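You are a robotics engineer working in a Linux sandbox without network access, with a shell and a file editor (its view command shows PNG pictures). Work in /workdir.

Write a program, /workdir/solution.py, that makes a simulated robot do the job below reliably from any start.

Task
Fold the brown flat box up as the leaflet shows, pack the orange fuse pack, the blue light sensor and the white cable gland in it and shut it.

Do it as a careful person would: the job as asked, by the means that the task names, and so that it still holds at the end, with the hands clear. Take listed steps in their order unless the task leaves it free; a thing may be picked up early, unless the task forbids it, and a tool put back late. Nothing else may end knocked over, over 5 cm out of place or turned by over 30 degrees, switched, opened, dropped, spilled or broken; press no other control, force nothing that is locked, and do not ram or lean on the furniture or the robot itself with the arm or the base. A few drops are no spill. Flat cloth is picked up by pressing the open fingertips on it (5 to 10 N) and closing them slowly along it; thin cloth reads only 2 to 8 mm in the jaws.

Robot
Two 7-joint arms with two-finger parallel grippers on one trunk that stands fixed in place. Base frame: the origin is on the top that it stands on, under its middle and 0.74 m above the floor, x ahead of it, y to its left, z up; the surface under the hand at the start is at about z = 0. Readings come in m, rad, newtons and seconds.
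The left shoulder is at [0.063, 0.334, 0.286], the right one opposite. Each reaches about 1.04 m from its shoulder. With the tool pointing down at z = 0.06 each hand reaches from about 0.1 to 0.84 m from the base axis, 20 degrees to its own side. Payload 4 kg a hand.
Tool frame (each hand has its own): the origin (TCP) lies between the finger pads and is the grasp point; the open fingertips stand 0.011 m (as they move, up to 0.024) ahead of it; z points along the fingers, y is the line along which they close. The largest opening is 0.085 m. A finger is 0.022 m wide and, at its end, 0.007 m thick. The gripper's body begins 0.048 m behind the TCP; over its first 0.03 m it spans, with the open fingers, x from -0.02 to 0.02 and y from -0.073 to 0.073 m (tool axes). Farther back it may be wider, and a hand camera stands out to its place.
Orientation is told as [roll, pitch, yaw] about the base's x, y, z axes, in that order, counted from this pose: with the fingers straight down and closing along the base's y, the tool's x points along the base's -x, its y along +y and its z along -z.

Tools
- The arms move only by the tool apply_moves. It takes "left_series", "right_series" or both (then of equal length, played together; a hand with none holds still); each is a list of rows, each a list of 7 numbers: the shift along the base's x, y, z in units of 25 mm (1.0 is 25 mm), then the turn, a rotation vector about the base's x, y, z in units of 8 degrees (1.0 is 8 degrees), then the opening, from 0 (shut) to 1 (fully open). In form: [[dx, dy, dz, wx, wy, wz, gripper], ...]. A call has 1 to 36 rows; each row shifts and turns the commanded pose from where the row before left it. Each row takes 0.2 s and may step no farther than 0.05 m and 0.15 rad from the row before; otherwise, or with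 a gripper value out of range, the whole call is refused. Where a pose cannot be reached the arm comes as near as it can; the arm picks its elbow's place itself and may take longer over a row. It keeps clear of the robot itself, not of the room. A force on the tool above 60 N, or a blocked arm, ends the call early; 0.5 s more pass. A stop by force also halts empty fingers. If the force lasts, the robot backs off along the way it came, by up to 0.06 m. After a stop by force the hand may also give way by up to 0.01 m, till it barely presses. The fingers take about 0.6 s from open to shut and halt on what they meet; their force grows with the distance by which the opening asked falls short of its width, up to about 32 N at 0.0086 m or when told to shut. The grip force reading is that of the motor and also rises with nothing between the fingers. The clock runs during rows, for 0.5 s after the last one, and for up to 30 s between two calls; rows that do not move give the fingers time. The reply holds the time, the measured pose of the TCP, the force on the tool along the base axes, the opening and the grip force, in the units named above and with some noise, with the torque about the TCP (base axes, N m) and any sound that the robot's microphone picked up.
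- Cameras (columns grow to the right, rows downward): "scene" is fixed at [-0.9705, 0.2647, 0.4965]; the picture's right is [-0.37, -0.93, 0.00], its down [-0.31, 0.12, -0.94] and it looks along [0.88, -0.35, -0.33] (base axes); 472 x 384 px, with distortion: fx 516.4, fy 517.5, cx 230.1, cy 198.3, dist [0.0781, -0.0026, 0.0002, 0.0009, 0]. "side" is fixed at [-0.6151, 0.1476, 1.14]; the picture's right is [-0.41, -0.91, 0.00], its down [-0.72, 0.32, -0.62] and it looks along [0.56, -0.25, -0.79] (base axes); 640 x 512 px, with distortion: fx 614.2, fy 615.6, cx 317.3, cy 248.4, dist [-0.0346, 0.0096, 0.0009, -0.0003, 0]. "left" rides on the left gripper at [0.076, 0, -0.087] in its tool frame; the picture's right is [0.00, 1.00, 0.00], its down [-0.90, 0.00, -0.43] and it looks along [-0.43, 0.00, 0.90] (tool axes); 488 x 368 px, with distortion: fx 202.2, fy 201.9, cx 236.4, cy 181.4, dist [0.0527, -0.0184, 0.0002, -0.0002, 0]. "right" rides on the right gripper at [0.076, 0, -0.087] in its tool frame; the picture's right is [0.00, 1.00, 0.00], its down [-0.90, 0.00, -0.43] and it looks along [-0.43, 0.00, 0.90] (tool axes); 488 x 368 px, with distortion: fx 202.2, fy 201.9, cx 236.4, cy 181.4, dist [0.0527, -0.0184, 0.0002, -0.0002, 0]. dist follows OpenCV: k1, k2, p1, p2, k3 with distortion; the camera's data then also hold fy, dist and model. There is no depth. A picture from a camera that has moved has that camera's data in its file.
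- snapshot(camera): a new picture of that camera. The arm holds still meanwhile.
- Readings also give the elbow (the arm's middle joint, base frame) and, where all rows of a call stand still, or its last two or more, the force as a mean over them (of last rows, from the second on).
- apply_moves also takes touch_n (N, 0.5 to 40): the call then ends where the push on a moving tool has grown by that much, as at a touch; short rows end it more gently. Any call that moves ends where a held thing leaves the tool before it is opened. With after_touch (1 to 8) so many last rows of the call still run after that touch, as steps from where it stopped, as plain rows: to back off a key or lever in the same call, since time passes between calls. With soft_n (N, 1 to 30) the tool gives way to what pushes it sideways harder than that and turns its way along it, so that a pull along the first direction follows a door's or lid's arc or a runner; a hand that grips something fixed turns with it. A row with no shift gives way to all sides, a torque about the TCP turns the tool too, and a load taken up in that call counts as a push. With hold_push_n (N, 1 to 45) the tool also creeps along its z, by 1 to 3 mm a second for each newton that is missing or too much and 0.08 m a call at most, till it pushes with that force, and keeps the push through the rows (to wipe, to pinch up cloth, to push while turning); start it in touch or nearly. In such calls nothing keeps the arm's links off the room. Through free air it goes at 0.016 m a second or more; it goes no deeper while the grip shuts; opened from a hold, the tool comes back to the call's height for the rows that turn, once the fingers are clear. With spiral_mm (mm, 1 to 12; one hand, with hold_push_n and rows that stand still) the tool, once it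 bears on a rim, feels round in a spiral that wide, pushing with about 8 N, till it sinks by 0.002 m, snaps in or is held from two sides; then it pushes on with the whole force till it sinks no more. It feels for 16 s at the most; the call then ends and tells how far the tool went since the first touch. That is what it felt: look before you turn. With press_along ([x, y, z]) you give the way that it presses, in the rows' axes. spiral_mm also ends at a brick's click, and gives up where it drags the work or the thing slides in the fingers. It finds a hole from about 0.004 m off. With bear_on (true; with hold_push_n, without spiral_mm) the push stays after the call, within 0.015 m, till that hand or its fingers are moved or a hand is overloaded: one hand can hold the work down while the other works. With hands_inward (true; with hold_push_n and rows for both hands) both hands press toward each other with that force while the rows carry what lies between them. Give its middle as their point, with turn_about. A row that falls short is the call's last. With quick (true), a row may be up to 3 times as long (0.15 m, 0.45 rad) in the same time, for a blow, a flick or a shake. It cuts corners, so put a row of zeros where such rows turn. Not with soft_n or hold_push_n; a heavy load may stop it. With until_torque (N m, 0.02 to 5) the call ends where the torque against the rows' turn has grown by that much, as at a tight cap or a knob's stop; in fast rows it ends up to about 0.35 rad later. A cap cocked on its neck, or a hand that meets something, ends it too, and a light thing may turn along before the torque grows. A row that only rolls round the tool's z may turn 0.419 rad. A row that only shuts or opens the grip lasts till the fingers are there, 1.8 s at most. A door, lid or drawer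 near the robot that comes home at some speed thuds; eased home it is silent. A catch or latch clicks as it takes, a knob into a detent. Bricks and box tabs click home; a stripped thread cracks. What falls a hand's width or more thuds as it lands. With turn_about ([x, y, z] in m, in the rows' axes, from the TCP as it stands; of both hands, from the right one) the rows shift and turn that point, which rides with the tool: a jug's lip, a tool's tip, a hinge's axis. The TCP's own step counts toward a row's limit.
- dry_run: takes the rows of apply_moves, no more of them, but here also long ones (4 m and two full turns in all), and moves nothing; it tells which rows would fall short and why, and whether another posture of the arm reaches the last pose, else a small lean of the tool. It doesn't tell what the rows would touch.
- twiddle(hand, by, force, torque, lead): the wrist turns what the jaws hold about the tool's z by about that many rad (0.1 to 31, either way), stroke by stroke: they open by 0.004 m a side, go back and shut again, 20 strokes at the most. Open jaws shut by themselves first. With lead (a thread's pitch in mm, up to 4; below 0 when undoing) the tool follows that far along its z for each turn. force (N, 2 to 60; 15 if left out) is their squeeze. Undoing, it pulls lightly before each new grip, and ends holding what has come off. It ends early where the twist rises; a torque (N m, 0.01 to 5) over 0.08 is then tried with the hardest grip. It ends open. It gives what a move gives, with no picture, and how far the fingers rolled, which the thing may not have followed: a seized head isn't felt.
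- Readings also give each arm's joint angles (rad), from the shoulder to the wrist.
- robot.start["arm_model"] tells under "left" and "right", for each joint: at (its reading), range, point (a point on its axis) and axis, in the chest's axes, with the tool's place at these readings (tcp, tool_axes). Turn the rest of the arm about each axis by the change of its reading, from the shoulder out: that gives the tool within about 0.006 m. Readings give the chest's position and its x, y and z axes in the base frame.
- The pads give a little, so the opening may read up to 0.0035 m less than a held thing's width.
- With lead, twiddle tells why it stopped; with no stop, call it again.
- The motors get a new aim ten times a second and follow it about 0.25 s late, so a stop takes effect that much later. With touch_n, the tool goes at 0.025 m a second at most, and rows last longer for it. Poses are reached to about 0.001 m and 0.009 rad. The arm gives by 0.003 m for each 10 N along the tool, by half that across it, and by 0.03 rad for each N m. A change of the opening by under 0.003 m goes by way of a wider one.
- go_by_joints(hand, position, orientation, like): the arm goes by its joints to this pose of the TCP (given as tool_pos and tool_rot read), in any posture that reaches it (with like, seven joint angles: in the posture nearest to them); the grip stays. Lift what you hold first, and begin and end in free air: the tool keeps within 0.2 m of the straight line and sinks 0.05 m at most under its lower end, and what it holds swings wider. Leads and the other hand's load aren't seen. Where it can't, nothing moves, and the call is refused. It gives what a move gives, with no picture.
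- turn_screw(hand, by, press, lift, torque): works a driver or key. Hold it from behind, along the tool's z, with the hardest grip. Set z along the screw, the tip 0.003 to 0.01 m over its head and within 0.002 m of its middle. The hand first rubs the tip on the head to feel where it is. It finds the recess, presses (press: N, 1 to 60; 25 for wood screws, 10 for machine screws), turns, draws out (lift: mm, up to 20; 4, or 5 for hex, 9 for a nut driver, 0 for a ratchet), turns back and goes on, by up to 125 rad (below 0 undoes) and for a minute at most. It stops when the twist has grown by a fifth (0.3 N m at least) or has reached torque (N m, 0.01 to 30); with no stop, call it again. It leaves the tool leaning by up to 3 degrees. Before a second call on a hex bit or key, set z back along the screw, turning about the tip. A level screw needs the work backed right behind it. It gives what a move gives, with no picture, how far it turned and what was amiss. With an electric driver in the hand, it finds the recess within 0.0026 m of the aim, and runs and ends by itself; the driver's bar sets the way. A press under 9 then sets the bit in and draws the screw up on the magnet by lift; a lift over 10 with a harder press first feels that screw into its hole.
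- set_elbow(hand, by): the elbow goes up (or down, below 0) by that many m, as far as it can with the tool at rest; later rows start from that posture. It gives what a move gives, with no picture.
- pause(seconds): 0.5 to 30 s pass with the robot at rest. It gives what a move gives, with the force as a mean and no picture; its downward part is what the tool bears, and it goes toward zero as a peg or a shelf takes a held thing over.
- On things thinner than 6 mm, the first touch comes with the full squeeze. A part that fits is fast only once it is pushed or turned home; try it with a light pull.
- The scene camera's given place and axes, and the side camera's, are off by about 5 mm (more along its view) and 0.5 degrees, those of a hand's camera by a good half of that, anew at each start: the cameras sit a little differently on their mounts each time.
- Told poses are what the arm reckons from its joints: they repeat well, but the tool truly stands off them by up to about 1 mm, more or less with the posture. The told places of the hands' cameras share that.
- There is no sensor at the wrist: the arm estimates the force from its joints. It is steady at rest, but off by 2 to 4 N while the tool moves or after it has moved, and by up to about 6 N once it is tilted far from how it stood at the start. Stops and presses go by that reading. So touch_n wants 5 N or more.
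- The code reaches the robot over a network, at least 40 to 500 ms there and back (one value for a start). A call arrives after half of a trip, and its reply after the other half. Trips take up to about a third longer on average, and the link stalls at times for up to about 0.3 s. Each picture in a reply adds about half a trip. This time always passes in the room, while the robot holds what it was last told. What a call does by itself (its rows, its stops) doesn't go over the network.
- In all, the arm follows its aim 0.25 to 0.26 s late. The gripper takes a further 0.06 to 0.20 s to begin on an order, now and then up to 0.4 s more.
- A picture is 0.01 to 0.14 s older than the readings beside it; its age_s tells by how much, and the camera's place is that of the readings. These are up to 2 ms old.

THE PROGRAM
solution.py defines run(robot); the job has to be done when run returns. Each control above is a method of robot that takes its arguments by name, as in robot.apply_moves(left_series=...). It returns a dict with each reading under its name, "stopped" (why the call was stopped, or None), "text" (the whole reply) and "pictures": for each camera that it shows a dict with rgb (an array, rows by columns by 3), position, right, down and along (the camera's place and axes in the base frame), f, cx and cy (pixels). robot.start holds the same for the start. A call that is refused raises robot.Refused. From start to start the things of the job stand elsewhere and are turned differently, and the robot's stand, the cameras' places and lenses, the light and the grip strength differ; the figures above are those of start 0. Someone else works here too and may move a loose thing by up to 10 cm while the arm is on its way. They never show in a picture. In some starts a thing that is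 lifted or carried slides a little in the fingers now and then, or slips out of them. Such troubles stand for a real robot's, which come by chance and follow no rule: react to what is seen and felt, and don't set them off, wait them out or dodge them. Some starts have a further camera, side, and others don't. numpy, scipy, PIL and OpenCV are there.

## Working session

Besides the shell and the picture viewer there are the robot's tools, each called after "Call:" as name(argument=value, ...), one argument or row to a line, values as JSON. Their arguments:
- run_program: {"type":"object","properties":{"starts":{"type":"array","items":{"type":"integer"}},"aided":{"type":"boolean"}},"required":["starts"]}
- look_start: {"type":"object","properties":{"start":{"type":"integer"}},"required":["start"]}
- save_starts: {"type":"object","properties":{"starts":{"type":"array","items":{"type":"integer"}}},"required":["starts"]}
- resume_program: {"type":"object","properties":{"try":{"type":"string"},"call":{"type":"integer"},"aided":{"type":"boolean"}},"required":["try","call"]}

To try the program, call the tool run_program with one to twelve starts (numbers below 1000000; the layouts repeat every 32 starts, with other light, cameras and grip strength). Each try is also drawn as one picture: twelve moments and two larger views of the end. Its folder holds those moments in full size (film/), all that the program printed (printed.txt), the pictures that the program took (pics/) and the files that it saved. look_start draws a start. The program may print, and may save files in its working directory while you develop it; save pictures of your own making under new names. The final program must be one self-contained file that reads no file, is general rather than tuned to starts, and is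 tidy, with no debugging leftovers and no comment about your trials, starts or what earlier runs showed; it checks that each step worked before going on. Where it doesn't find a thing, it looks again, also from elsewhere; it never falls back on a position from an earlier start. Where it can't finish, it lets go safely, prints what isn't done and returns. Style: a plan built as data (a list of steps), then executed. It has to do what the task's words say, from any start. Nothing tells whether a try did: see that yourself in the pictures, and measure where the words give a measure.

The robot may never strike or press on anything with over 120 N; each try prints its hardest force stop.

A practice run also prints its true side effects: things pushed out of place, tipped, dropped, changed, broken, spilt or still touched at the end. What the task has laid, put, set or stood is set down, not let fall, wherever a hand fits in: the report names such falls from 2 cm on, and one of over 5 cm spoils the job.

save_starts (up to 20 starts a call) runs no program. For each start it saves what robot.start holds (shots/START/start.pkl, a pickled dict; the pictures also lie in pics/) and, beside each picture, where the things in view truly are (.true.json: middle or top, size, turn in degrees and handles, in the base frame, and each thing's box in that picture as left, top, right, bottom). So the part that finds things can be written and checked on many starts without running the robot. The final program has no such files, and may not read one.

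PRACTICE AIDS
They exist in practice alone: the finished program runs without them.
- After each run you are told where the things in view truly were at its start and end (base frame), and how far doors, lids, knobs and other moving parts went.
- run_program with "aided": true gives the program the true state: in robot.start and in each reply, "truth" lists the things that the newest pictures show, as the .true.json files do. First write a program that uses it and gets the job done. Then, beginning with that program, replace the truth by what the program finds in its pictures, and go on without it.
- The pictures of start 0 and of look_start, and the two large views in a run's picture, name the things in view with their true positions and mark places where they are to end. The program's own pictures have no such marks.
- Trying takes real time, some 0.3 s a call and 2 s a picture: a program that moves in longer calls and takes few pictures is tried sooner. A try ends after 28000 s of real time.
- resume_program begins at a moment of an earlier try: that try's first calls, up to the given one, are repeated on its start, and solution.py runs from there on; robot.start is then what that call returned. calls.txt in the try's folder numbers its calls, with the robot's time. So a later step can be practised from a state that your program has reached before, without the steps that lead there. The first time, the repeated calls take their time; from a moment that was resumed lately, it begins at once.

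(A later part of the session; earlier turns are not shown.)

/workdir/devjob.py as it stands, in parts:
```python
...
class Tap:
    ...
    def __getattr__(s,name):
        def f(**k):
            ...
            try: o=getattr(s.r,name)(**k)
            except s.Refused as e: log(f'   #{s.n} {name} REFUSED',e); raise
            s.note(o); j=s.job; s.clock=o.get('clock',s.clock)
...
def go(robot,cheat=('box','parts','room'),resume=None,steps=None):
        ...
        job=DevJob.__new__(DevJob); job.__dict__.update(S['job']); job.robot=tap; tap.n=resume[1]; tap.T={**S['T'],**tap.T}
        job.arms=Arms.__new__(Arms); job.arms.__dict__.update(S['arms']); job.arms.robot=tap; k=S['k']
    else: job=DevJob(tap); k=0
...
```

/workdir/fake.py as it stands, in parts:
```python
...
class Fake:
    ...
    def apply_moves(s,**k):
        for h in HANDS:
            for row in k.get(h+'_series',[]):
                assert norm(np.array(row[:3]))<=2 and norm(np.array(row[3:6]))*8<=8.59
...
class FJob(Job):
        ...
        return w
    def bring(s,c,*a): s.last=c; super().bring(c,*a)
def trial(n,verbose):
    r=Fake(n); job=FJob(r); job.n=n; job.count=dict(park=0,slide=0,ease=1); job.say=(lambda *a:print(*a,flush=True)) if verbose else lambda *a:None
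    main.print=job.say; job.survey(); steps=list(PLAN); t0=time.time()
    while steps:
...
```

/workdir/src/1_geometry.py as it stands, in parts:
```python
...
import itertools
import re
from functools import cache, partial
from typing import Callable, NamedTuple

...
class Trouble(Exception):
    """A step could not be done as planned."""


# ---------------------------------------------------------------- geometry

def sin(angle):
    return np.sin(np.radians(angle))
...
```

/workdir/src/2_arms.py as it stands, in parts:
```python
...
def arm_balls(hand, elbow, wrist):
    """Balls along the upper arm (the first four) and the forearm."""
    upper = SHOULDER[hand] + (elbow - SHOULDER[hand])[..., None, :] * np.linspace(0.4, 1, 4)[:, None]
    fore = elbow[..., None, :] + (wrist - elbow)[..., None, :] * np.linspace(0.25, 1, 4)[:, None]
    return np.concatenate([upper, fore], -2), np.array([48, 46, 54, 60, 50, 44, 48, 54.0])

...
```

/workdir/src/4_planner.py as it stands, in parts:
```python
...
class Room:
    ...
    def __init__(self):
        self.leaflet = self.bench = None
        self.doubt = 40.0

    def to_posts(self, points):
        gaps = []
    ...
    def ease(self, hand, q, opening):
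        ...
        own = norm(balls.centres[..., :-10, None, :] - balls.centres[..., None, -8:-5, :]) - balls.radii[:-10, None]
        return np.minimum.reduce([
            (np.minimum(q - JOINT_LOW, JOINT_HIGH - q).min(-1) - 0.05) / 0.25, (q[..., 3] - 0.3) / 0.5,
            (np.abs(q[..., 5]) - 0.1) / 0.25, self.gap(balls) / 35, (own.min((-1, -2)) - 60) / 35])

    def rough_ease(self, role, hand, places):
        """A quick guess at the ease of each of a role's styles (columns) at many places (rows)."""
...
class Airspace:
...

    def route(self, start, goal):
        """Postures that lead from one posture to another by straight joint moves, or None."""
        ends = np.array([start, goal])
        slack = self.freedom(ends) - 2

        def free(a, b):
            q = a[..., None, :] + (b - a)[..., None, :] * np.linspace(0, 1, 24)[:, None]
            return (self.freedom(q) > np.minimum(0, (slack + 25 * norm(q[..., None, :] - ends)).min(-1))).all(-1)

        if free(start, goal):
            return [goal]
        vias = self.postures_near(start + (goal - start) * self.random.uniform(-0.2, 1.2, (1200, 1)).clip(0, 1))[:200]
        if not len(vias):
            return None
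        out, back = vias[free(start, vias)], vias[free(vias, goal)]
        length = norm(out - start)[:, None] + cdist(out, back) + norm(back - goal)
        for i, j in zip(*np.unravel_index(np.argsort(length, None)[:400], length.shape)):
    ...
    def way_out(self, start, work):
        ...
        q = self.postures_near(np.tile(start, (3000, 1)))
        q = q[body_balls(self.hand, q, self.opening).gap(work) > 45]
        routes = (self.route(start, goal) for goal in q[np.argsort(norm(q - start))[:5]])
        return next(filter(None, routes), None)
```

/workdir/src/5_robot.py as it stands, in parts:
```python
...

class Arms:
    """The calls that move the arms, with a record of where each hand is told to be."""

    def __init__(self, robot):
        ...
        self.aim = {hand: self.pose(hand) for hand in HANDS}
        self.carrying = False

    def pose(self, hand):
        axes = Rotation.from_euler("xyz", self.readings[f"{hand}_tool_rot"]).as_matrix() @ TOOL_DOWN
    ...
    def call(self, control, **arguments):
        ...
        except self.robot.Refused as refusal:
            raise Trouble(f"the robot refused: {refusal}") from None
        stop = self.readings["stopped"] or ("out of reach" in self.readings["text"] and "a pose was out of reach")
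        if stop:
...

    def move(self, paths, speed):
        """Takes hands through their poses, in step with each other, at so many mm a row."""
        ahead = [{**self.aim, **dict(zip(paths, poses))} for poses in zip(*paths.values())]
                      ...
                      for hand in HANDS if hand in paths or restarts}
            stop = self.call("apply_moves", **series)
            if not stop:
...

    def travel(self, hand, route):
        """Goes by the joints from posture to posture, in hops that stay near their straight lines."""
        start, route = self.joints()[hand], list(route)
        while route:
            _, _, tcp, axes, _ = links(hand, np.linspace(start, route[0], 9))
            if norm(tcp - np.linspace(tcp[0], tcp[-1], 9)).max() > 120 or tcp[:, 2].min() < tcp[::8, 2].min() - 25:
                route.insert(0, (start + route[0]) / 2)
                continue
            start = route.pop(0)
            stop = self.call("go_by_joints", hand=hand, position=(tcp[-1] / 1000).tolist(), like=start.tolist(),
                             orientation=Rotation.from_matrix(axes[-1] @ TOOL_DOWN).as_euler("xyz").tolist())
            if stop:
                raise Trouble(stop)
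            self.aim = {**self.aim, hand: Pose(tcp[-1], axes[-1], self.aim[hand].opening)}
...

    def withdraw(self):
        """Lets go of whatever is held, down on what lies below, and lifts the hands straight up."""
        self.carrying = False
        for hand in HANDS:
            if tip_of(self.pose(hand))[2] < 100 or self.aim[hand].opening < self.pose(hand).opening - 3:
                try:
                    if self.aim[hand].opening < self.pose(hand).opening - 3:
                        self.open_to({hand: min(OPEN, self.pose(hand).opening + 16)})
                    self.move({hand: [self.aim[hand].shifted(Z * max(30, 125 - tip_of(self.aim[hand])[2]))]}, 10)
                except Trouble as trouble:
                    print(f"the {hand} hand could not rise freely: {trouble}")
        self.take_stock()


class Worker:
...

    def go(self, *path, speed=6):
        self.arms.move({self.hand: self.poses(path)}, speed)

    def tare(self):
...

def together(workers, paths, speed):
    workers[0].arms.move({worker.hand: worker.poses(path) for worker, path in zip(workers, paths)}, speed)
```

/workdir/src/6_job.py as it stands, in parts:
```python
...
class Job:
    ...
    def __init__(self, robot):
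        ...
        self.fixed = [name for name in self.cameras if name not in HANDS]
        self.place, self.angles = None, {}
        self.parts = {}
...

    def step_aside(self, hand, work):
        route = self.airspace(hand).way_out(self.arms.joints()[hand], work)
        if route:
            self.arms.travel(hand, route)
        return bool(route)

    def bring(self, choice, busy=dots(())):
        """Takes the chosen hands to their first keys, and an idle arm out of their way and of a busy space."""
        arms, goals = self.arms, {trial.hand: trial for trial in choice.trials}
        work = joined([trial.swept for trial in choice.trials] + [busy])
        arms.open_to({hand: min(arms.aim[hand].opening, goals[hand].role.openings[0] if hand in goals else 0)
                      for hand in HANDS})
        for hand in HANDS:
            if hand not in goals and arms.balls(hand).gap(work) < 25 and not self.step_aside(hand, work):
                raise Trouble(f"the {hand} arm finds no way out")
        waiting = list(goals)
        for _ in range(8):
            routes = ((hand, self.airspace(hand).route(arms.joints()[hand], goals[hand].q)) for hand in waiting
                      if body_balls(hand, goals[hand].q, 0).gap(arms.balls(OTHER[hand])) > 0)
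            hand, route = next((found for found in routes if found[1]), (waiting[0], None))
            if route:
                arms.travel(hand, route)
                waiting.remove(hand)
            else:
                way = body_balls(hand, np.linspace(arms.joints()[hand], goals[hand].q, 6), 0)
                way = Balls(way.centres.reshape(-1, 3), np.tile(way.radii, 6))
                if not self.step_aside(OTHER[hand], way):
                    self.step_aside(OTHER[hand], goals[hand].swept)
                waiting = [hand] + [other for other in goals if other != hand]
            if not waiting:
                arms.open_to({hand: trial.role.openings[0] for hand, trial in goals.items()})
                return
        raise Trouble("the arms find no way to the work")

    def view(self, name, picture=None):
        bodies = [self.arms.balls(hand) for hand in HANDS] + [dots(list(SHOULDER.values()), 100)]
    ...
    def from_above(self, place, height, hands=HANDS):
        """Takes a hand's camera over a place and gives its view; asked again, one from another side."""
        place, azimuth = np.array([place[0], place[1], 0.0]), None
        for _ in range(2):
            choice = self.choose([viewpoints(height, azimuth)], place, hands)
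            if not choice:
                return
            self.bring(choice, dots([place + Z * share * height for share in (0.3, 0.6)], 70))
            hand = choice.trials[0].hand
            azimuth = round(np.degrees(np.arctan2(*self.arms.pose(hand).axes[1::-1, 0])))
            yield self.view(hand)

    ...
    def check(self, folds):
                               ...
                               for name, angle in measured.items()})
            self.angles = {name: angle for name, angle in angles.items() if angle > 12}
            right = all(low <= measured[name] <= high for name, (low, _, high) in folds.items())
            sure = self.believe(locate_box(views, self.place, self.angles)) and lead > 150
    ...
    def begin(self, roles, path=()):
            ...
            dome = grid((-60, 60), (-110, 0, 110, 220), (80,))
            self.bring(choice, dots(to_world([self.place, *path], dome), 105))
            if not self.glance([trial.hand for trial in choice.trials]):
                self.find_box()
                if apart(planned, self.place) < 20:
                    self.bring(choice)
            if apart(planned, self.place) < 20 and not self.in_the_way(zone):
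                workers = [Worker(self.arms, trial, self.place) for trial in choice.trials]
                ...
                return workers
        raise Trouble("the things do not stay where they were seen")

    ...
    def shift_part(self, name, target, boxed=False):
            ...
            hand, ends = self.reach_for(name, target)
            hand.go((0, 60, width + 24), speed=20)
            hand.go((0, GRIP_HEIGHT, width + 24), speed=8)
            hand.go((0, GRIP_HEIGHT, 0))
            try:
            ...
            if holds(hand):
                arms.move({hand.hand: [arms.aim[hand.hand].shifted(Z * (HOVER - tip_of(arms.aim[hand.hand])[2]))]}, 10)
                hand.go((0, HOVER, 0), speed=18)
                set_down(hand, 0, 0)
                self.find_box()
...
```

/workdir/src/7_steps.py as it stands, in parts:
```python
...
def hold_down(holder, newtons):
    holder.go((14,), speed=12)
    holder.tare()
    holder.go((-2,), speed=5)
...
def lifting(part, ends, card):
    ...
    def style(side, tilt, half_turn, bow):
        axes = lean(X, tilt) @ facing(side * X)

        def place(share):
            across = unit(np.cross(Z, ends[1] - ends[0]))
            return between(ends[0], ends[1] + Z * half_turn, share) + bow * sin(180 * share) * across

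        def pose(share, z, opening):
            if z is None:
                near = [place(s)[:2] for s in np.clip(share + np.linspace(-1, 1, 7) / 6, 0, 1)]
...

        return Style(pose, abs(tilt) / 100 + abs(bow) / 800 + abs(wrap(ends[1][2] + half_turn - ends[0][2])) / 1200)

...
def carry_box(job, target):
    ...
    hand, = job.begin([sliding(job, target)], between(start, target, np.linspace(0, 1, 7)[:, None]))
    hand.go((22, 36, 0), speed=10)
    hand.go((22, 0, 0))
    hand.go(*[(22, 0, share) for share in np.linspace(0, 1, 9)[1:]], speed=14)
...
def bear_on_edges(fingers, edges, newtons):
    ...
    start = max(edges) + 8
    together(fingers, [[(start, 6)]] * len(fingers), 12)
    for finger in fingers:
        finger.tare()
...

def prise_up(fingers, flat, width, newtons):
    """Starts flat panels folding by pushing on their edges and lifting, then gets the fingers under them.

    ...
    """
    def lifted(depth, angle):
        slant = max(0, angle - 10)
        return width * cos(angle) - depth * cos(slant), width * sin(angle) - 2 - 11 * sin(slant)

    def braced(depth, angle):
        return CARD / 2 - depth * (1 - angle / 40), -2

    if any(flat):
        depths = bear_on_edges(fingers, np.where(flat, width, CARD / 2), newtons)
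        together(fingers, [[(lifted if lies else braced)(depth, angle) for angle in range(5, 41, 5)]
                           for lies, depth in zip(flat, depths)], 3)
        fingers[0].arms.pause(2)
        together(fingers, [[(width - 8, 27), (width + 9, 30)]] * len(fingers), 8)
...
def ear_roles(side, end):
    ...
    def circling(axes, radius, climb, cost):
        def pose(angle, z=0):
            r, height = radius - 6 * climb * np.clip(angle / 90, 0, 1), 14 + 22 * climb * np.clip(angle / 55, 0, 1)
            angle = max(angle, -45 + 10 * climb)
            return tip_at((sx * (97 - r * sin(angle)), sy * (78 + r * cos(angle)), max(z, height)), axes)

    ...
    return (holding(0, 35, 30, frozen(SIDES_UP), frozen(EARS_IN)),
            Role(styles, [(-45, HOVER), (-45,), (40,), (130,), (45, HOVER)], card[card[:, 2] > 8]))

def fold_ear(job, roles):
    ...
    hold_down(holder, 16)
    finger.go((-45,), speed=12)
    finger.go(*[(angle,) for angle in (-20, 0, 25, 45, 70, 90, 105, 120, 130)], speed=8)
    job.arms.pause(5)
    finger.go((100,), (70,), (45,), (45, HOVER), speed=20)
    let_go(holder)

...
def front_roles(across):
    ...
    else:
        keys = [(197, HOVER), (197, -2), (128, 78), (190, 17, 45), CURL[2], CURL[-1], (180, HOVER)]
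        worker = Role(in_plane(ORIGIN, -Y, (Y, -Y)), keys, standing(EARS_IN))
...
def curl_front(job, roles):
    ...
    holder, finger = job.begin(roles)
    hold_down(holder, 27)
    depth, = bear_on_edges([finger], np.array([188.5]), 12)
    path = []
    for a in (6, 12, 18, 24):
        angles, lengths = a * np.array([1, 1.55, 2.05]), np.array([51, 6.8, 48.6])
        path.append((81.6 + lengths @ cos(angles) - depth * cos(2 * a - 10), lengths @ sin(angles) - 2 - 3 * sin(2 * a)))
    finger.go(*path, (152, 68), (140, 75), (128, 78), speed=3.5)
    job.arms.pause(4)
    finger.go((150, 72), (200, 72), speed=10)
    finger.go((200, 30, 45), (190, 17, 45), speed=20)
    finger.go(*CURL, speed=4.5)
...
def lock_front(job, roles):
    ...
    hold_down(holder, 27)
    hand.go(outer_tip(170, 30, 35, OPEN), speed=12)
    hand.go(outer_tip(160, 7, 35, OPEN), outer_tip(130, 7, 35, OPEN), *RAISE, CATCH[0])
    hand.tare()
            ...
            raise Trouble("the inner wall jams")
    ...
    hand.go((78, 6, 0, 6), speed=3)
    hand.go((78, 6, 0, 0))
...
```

```bash
cd /workdir && python - <<'E'
def edit(p,*pairs):
    s=open(p).read()
    for a,b in pairs:
        assert s.count(a)==1,(p,a,s.count(a))
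        s=s.replace(a,b)
    open(p,'w').write(s)
edit('src/2_arms.py',
("np.linspace(0.4, 1, 4)[:, None]","np.linspace(0.25, 1, 4)[:, None]"),
("np.array([48, 46, 54, 60, 50, 44, 48, 54.0])","np.array([52, 48, 54, 60, 50, 44, 48, 54.0])"))
edit('src/4_planner.py',
("""        self.doubt = 40.0
""","""        self.doubt = 40.0
        self.dead_ends = []
"""),
("""        return np.minimum.reduce([
            (np.minimum(q - JOINT_LOW, JOINT_HIGH - q).min(-1) - 0.05) / 0.25, (q[..., 3] - 0.3) / 0.5,
            (np.abs(q[..., 5]) - 0.1) / 0.25, self.gap(balls) / 35, (own.min((-1, -2)) - 60) / 35])
""","""        return np.minimum.reduce([
            (np.minimum(q - JOINT_LOW, JOINT_HIGH - q).min(-1) - 0.05) / 0.25, (q[..., 3] - 0.3) / 0.5,
            (np.abs(q[..., 5]) - 0.1) / 0.25, self.gap(balls) / 35, (own.min((-1, -2)) - 85) / 35,
            *[norm(q - end) / 0.4 - 1 for arm, end in self.dead_ends if arm == hand]])
"""),
("""    def route(self, start, goal):
        \"\"\"Postures that lead from one posture to another by straight joint moves, or None.\"\"\"
        ends = np.array([start, goal])
        slack = self.freedom(ends) - 2

        def free(a, b):
            q = a[..., None, :] + (b - a)[..., None, :] * np.linspace(0, 1, 24)[:, None]
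            return (self.freedom(q) > np.minimum(0, (slack + 25 * norm(q[..., None, :] - ends)).min(-1))).all(-1)

        if free(start, goal):
""","""    def free(self, ends, a, b):
        \"\"\"Whether straight joint moves are free; near the given ends they may be as tight as those are.\"\"\"
        q = a[..., None, :] + (b - a)[..., None, :] * np.linspace(0, 1, 24)[:, None]
        least = (self.freedom(ends) - 2 + 25 * norm(q[..., None, :] - ends)).min(-1)
        return (self.freedom(q) > np.minimum(0, least)).all(-1)

    def route(self, start, goal):
        \"\"\"Postures that lead from one posture to another by straight joint moves, or None.\"\"\"
        free = partial(self.free, np.array([start, goal]))
        if free(start, goal) and not self.room.dead_ends:
"""),
("""        vias = self.postures_near(start + (goal - start) * self.random.uniform(-0.2, 1.2, (1200, 1)).clip(0, 1))[:200]
        if not len(vias):
            return None
        out, back = vias[free(start, vias)], vias[free(vias, goal)]
""","""        vias = self.postures_near(start + (goal - start) * self.random.uniform(-0.2, 1.2, (1200, 1)).clip(0, 1))[:200]
        if not len(vias):
            return None
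        out, back = vias[free(start, vias)], vias[free(vias, goal)]
"""),
("""        q = q[body_balls(self.hand, q, self.opening).gap(work) > 45]
        routes = (self.route(start, goal) for goal in q[np.argsort(norm(q - start))[:5]])
        return next(filter(None, routes), None)
""","""        q = q[body_balls(self.hand, q, self.opening).gap(work) > 45]
        if not len(q):
            return None
        q = q[np.argsort(norm(q - start))[:240]]
        q = q[np.argsort(~self.free(start[None], start, q), kind="stable")]
        return next(filter(None, (self.route(start, goal) for goal in q[::1 + len(q) // 8])), None)
"""))
edit('src/4_planner.py',("        if free(start, goal) and not self.room.dead_ends:","        if free(start, goal):"))
edit('src/1_geometry.py',
('''    """A step could not be done as planned."""
''','''    """A step could not be done as planned."""


class Refusal(Trouble):
    """The robot would not do a call, and nothing has moved."""
'''))
edit('src/5_robot.py',
("""        self.carrying = False

    def pose""","""        self.carrying, self.clicks = False, 0

    def pose"""),
("""            raise Trouble(f"the robot refused: {refusal}") from None
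""","""            raise Refusal(f"the robot refused: {refusal}") from None
        self.clicks += self.readings["text"].count("click")
"""),
("""    def move(self, paths, speed):
""","""    def move(self, paths, speed, **options):
"""),
("""self.call("apply_moves", **series)""","""self.call("apply_moves", **series, **options)"""),
("""    def withdraw(self):
        \"\"\"Lets go of whatever is held, down on what lies below, and lifts the hands straight up.\"\"\"
        self.carrying = False
        for hand in HANDS:
            if tip_of(self.pose(hand))[2] < 100 or self.aim[hand].opening < self.pose(hand).opening - 3:
                try:
                    if self.aim[hand].opening < self.pose(hand).opening - 3:
                        self.open_to({hand: min(OPEN, self.pose(hand).opening + 16)})
                    self.move({hand: [self.aim[hand].shifted(Z * max(30, 125 - tip_of(self.aim[hand])[2]))]}, 10)
                except Trouble as trouble:
                    print(f"the {hand} hand could not rise freely: {trouble}")
        self.take_stock()
""","""    def to_height(self, hand, height, **options):
        \"\"\"Takes a hand's fingertips straight up or down to a height, as far as they will go.\"\"\"
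        with suppress(Trouble):
            self.move({hand: [self.aim[hand].shifted(Z * (height - tip_of(self.aim[hand])[2]))]}, 10, **options)

    def withdraw(self):
        \"\"\"Lets go of whatever is held, down on what lies below, and lifts the hands straight up.\"\"\"
        carrying, self.carrying = self.carrying, False
        for hand in HANDS:
            if self.aim[hand].opening < self.pose(hand).opening - 3:
                if carrying:
                    self.to_height(hand, 6, touch_n=7)
                with suppress(Trouble):
                    self.open_to({hand: min(OPEN, self.pose(hand).opening + 16)})
            if tip_of(self.pose(hand))[2] < 105:
                self.to_height(hand, 125)
        self.take_stock()
"""),
("""    def go(self, *path, speed=6):
        self.arms.move({self.hand: self.poses(path)}, speed)
""","""    def go(self, *path, speed=6, **options):
        self.arms.move({self.hand: self.poses(path)}, speed, **options)

    def feel(self, *path):
        \"\"\"Goes through air that ought to be free, and stops if it is not.\"\"\"
        self.go(*path, **FEELING)
"""),
("""def together(workers, paths, speed):
    workers[0].arms.move({worker.hand: worker.poses(path) for worker, path in zip(workers, paths)}, speed)""",
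"""def together(workers, paths, speed, **options):
    workers[0].arms.move({worker.hand: worker.poses(path) for worker, path in zip(workers, paths)}, speed, **options)"""),
("""class Arms:
""","""FEELING = {"speed": 5, "touch_n": 12}


class Arms:
"""))
edit('src/1_geometry.py',("import re\n","import re\nfrom contextlib import suppress\n"))
edit('src/6_job.py',
("""    def step_aside(self, hand, work):
        route = self.airspace(hand).way_out(self.arms.joints()[hand], work)
        if route:
            self.arms.travel(hand, route)
        return bool(route)
""","""    def travel(self, hand, route):
        \"\"\"Follows a route, if there is one and the robot takes it; else its next posture is shunned from then on.\"\"\"
        for posture in route or ():
            try:
                self.arms.travel(hand, posture)
            except Refusal:
                self.room.dead_ends.append((hand, posture))
                return False
        return bool(route)

    def step_aside(self, hand, work):
        return any(self.travel(hand, self.airspace(hand).way_out(self.arms.joints()[hand], work)) for _ in range(2))
"""),
("""and an idle arm out of their way and of a busy space.\"\"\"
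""","""and an idle arm out of their way and of a busy space.

        Tells whether it could; a posture that was not reached is shunned from then on.
        \"\"\"
"""),
("""        for hand in HANDS:
            if hand not in goals and arms.balls(hand).gap(work) < 25 and not self.step_aside(hand, work):
                raise Trouble(f"the {hand} arm finds no way out")
        waiting = list(goals)
        for _ in range(8):
            routes = ((hand, self.airspace(hand).route(arms.joints()[hand], goals[hand].q)) for hand in waiting
                      if body_balls(hand, goals[hand].q, 0).gap(arms.balls(OTHER[hand])) > 0)
            hand, route = next((found for found in routes if found[1]), (waiting[0], None))
            if route:
                arms.travel(hand, route)
                waiting.remove(hand)
            else:
""","""        waiting = list(goals)
        for _ in range(8):
            hand = waiting[0]
            if OTHER[hand] not in goals and arms.balls(OTHER[hand]).gap(work) < 25:
                if not self.step_aside(OTHER[hand], work):
                    self.step_aside(hand, arms.balls(OTHER[hand])._replace(radii=arms.balls(hand).radii + 120))
                continue
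            routes = ((hand, self.airspace(hand).route(arms.joints()[hand], goals[hand].q)) for hand in waiting
                      if body_balls(hand, goals[hand].q, 0).gap(arms.balls(OTHER[hand])) > 0)
            hand, route = next((found for found in routes if found[1]), (hand, None))
            if self.travel(hand, route):
                waiting.remove(hand)
            elif self.room.ease(hand, goals[hand].q, 0) < -0.9:
                break
            elif not route:
"""),
("""                return
        raise Trouble("the arms find no way to the work")
""","""                return True
        self.room.dead_ends.append((waiting[0], goals[waiting[0]].q))
        return False
"""),
("""        place, azimuth = np.array([place[0], place[1], 0.0]), None
        for _ in range(2):
            choice = self.choose([viewpoints(height, azimuth)], place, hands)
            if not choice:
                return
            self.bring(choice, dots([place + Z * share * height for share in (0.3, 0.6)], 70))
            hand = choice.trials[0].hand
""","""        place, azimuth = np.array([place[0], place[1], 0.0]), None
        sight = dots([place + Z * share * height for share in (0.3, 0.6)], 70)
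        for _ in range(2):
            choices = (self.choose([viewpoints(height, azimuth)], place, hands) for _ in range(4))
            choice = next((choice for choice in choices if not choice or self.bring(choice, sight)), None)
            if not choice:
                return
            hand = choice.trials[0].hand
"""),
("""            self.bring(choice, dots(to_world([self.place, *path], dome), 105))
            if not self.glance([trial.hand for trial in choice.trials]):
                self.find_box()
                if apart(planned, self.place) < 20:
                    self.bring(choice)
""","""            if not self.bring(choice, dots(to_world([self.place, *path], dome), 105)):
                continue
            if not self.glance([trial.hand for trial in choice.trials]):
                self.find_box()
                if apart(planned, self.place) < 20 and not self.bring(choice):
                    continue
"""),
("""        raise Trouble("the things do not stay where they were seen")""","""        raise Trouble("the hands do not get to the work")"""),
("""            self.bring(choice)
            hand = Worker(""","""            if not self.bring(choice):
                continue
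            hand = Worker("""),
("""            hand.go((0, 60, width + 24), speed=20)
            hand.go((0, GRIP_HEIGHT, width + 24), speed=8)
""","""            hand.go((0, 70, width + 24), speed=20)
            hand.feel((0, GRIP_HEIGHT, width + 24))
"""),
("""                arms.move({hand.hand: [arms.aim[hand.hand].shifted(Z * (HOVER - tip_of(arms.aim[hand.hand])[2]))]}, 10)
                hand.go((0, HOVER, 0), speed=18)
""","""                way = [(share, HOVER, 0) for share in np.linspace(1, 0, 13)]
                nearest = np.argmin([norm(pose.point - arms.pose(hand.hand).point) for pose in hand.poses(way)])
                hand.go(*way[min(nearest + 1, 12):], speed=18)
"""),
("""            self.angles = {name: angle for name, angle in angles.items() if angle > 12}
""","""            self.angles, self.measured = {name: angle for name, angle in angles.items() if angle > 12}, measured
"""),
("self.place, self.angles = None, {}","self.place, self.angles, self.measured = None, {}, {}"))
edit('src/5_robot.py',
("""    def travel(self, hand, route):
        \"\"\"Goes by the joints from posture to posture, in hops that stay near their straight lines.\"\"\"
        start, route = self.joints()[hand], list(route)
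""","""    def travel(self, hand, posture):
        \"\"\"Goes by the joints to a posture, in hops that stay near their straight lines.\"\"\"
        start, route = self.joints()[hand], [posture]
"""))
edit('src/7_steps.py',
("""    holder.go((14,), speed=12)
""","""    holder.go((70,), speed=20)
    holder.feel((14,))
"""),
("""        axes = lean(X, tilt) @ facing(side * X)

        def place(share):
            across = unit(np.cross(Z, ends[1] - ends[0]))
            return between(ends[0], ends[1] + Z * half_turn, share) + bow * sin(180 * share) * across
""","""        axes = lean(X, tilt) @ facing(side * X)
        twist = wrap(ends[1][2] - ends[0][2] + half_turn)

        def place(share):
            across = unit(np.cross(Z, ends[1] - ends[0]))
            return (between(ends[0], ends[1] + Z * (half_turn - twist), share) + share * twist * Z
                    + bow * sin(180 * share) * across)
"""),
("abs(wrap(ends[1][2] + half_turn - ends[0][2])) / 1200)","abs(twist) / 1200)"),
("""    hand.go((22, 36, 0), speed=10)
""","""    hand.go((70, 36, 0), speed=20)
    hand.feel((22, 36, 0))
"""),
("""    together(fingers, [[(start, 6)]] * len(fingers), 12)
""","""    together(fingers, [[(start, 70)]] * len(fingers), 20)
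    together(fingers, [[(start, 6)]] * len(fingers), **FEELING)
"""),
("""def prise_up(fingers, flat, width, newtons):
""","""def on_arc(width, depth, angle, newtons):
    \"\"\"Where a fingertip aims that lifts a panel's edge to an angle and keeps pushing along the panel.\"\"\"
    slant = max(0, angle - 10)
    return width * cos(angle) - depth * cos(slant), width * sin(angle) - 2 - 0.42 * newtons * sin(slant)


def prise_up(fingers, flat, width, newtons):
"""),
("""    def lifted(depth, angle):
        slant = max(0, angle - 10)
        return width * cos(angle) - depth * cos(slant), width * sin(angle) - 2 - 11 * sin(slant)

    def braced(depth, angle):
        return CARD / 2 - depth * (1 - angle / 40), -2

    if any(flat):
        depths = bear_on_edges(fingers, np.where(flat, width, CARD / 2), newtons)
        together(fingers, [[(lifted if lies else braced)(depth, angle) for angle in range(5, 41, 5)]
                           for lies, depth in zip(flat, depths)], 3)
""","""    if any(flat):
        depths = bear_on_edges(fingers, np.where(flat, width, CARD / 2), newtons)
        together(fingers, [[on_arc(width, depth, angle, newtons) if lies else (CARD / 2 - depth * (1 - angle / 40), -2)
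                            for angle in range(5, 41, 5)] for lies, depth in zip(flat, depths)], 3)
"""),
("""        def pose(angle, z=0):
            r, height = radius - 6 * climb * np.clip(angle / 90, 0, 1), 14 + 22 * climb * np.clip(angle / 55, 0, 1)
            angle = max(angle, -45 + 10 * climb)
            return""","""        def pose(angle, z=0, off_side=None):
            if off_side is not None:
                return tip_at((sx * (98 + np.abs(axes[0, :2]) @ (11, 7) + off_side), sy * 64, z), axes)
            r, height = radius - 6 * climb * np.clip(angle / 90, 0, 1), 14 + 22 * climb * np.clip(angle / 55, 0, 1)
            return"""),
("""    \"\"\"One hand holds the floor down; the other's fingertip circles the ear's hinge, from outside or from over it.\"\"\"""",
"""    \"\"\"One hand holds the floor down; the other's fingertip circles the ear's hinge, then nudges the side upright.\"\"\""""),
("""            Role(styles, [(-45, HOVER), (-45,), (40,), (130,), (45, HOVER)], card[card[:, 2] > 8]))""",
"""            Role(styles, [(-50, HOVER), (-50,), (40,), (130,), (0, 36, 0), (0, HOVER, 15)], card[card[:, 2] > 8]))"""),
("""    finger.go((-45,), speed=12)
""","""    finger.go((-50, 70), speed=20)
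    finger.feel((-50,))
"""),
("""    finger.go((100,), (70,), (45,), (45, HOVER), speed=20)
""","""    finger.go((100,), (70,), (35, 36), (0, 36), (-50, 36), (0, 36, 18), speed=18)
    finger.go((0, 36, -4), (0, 36, -4), (0, 36, -4), speed=6)
    finger.go((0, 36, 15), (0, HOVER, 15), speed=20)
"""),
("""    hold_down(holder, 27)
    depth, = bear_on_edges([finger], np.array([188.5]), 12)
    path = []
    for a in (6, 12, 18, 24):
        angles, lengths = a * np.array([1, 1.55, 2.05]), np.array([51, 6.8, 48.6])
        path.append((81.6 + lengths @ cos(angles) - depth * cos(2 * a - 10), lengths @ sin(angles) - 2 - 3 * sin(2 * a)))
    finger.go(*path, (152, 68), (140, 75), (128, 78), speed=3.5)
    job.arms.pause(4)
    finger.go((150, 72), (200, 72), speed=10)
""","""    hold_down(holder, 32)
    wall, bend = (job.measured.get(name, 0) for name in ("front wall", "wall top"))
    edge, height = inner_face(wall, bend, 49.1)
    depth, = bear_on_edges([finger], np.array([edge]), 19)
    arc = [on_arc(55.9, depth, angle, 19) for angle in range(5, 76, 5)]
    finger.go(*[(132.6 + r, max(-2, z - max(0, height))) for r, z in arc if 132.6 + r < edge - depth], speed=3)
    job.arms.pause(4)
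    finger.go((150, 62), (200, 62), speed=10)
"""),
("keys = [(197, HOVER), (197, -2), (128, 78), (190, 17, 45),","keys = [(197, HOVER), (197, -2), (140, 48), (190, 17, 45),"),
("""    hand.go(outer_tip(170, 30, 35, OPEN), speed=12)
""","""    hand.feel(outer_tip(170, 30, 35, OPEN))
"""),
("""    hand.go(*[outer_tip(81, 13, 0, opening) for opening in (36, 30, 24, 18, 12)], (78, 13, 0, 6))
    hand.go((78, 6, 0, 6), speed=3)
    hand.go((78, 6, 0, 0))
    job.arms.pause(3)
""","""    for r, opening in ((81, 36), (81, 28), (81, 20), (81, 12), (79, 0)):
        hand.go(outer_tip(r, 7, 0, opening))
    job.arms.pause(2)
"""),
("""    hand.go((14, 28), speed=10)
""","""    hand.go((70, 28), speed=20)
    hand.feel((14, 28))
"""),
("""    front.go((100, 38, 30, OPEN), speed=12)
""","""    front.feel((100, 38, 30, OPEN))
"""))
edit('src/8_plan.py',
("""    part: str = ""
""","""    clicks: int = 0
    part: str = ""
"""),
("job.check(self.folds)","job.check(self.folds) and job.arms.clicks >= self.clicks"),
("newtons=27, angle=153","newtons=27, angle=166"),
('''"inner wall": (50, 90, 130)}),''','''"inner wall": (50, 90, 130)}, clicks=1),'''),
("""    step = steps[0]
""","""    step = steps[0]
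    job.room.dead_ends.clear()
"""))
edit('devjob.py',
("except s.Refused as e: log(f'   #{s.n} {name} REFUSED',e); raise","except s.Refused as e: log(f'   #{s.n} {name} REFUSED',e,{a:np.round(b,3).tolist() if a in('like','position','orientation') else '' for a,b in k.items()},{h:q.round(3).tolist() for h,q in s.job.arms.joints().items()}); raise"),
("        super().bring(c,*a)\n","        ok=super().bring(c,*a)\n        if not ok: log('  BRING FAILED')\n        return ok\n"),
("job.arms.__dict__.update(S['arms']);","job.arms.clicks=0; job.arms.__dict__.update(S['arms']); job.room.__dict__.setdefault('dead_ends',[]); job.__dict__.setdefault('measured',{});"))
edit('fake.py',("def bring(s,c,*a): s.last=c; super().bring(c,*a)","def bring(s,c,*a):\n        s.last=c; ok=super().bring(c,*a); s.arms.clicks=2\n        if not ok: s.count['nobring']=s.count.get('nobring',0)+1; s.say('    no way')\n        return ok"),
("for row in k.get(h+'_series',[]):","for row in k.get(h+'_series',[]):"))
E
./build; (timeout 560 python fake.py 20 13 5 22 8 21 31 > /tmp/fa.txt 2>&1 & timeout 560 python fake.py 0 9 19 16 11 12 24 26 3 30 > /tmp/fb.txt 2>&1; wait); cat /tmp/fa.txt /tmp/fb.txt | sed 's/np.float64//g'
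```

```text
20 FAIL fold the sides up {'park': 0, 'slide': 0, 'ease': 1} {} t=0 cpu=1
13 FAIL fold the sides up {'park': 0, 'slide': 0, 'ease': 1} {} t=0 cpu=1
5 FAIL fold the sides up {'park': 0, 'slide': 0, 'ease': 1} {} t=0 cpu=1
22 FAIL fold the sides up {'park': 0, 'slide': 0, 'ease': 1} {} t=0 cpu=2
8 FAIL fold the sides up {'park': 0, 'slide': 0, 'ease': 1} {} t=0 cpu=1
21 FAIL fold the sides up {'park': 0, 'slide': 0, 'ease': 1} {} t=0 cpu=2
31 FAIL fold the sides up {'park': 0, 'slide': 0, 'ease': 1} {} t=0 cpu=2
0 FAIL fold the sides up {'park': 0, 'slide': 0, 'ease': 1} {} t=0 cpu=2
9 FAIL fold the sides up {'park': 0, 'slide': 0, 'ease': 1} {} t=0 cpu=1
19 FAIL fold the sides up {'park': 0, 'slide': 0, 'ease': 1} {} t=0 cpu=1
16 FAIL fold the sides up {'park': 0, 'slide': 0, 'ease': 1} {} t=0 cpu=1
11 FAIL fold the sides up {'park': 0, 'slide': 0, 'ease': 1} {} t=0 cpu=0
12 FAIL fold the sides up {'park': 0, 'slide': 0, 'ease': 1} {} t=0 cpu=1
24 FAIL fold the sides up {'park': 0, 'slide': 0, 'ease': 1} {} t=0 cpu=1
26 FAIL fold the sides up {'park': 0, 'slide': 0, 'ease': 1} {} t=0 cpu=1
3 FAIL fold the sides up {'park': 0, 'slide': 0, 'ease': 1} {} t=0 cpu=1
30 FAIL fold the sides up {'park': 0, 'slide': 0, 'ease': 1} {} t=0 cpu=1
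```

```bash
cd /workdir && ls && wc -l src/*.py && timeout 300 python fake.py -v 20 2>&1 | tail -20
```

```text
__pycache__
build
crop.py
dev.py
devjob.py
eh.py
el.py
ep.py
ev.py
f13.txt
fake.py
fake1.txt
kin.py
lastlog
lay.py
main.py
mech.py
mkrooms.py
pics
rooms.pkl
runs
seg
sheet
shots
solution.py
src
stages.py
start0
t1.py
t2.py
t3.py
t4.py
t5.py
tab.py
tv.py
vis.py
   235 src/1_geometry.py
   133 src/2_arms.py
   400 src/3_vision.py
   246 src/4_planner.py
   168 src/5_robot.py
   382 src/6_job.py
   474 src/7_steps.py
    73 src/8_plan.py
  2111 total
fold the sides up t=0 cpu=0
fold the sides up: the hands do not reach the work
fold the sides up: not yet as it should be
fold the sides up: the hands do not reach the work
fold the sides up: not yet as it should be
fold the sides up: the hands do not reach the work
fold the sides up: not yet as it should be
fold the sides up: the hands do not reach the work
fold the sides up: not yet as it should be
fold the sides up: the hands do not reach the work
fold the sides up: not yet as it should be
20 FAIL fold the sides up {'park': 0, 'slide': 0, 'ease': 1} {} t=0 cpu=1
```

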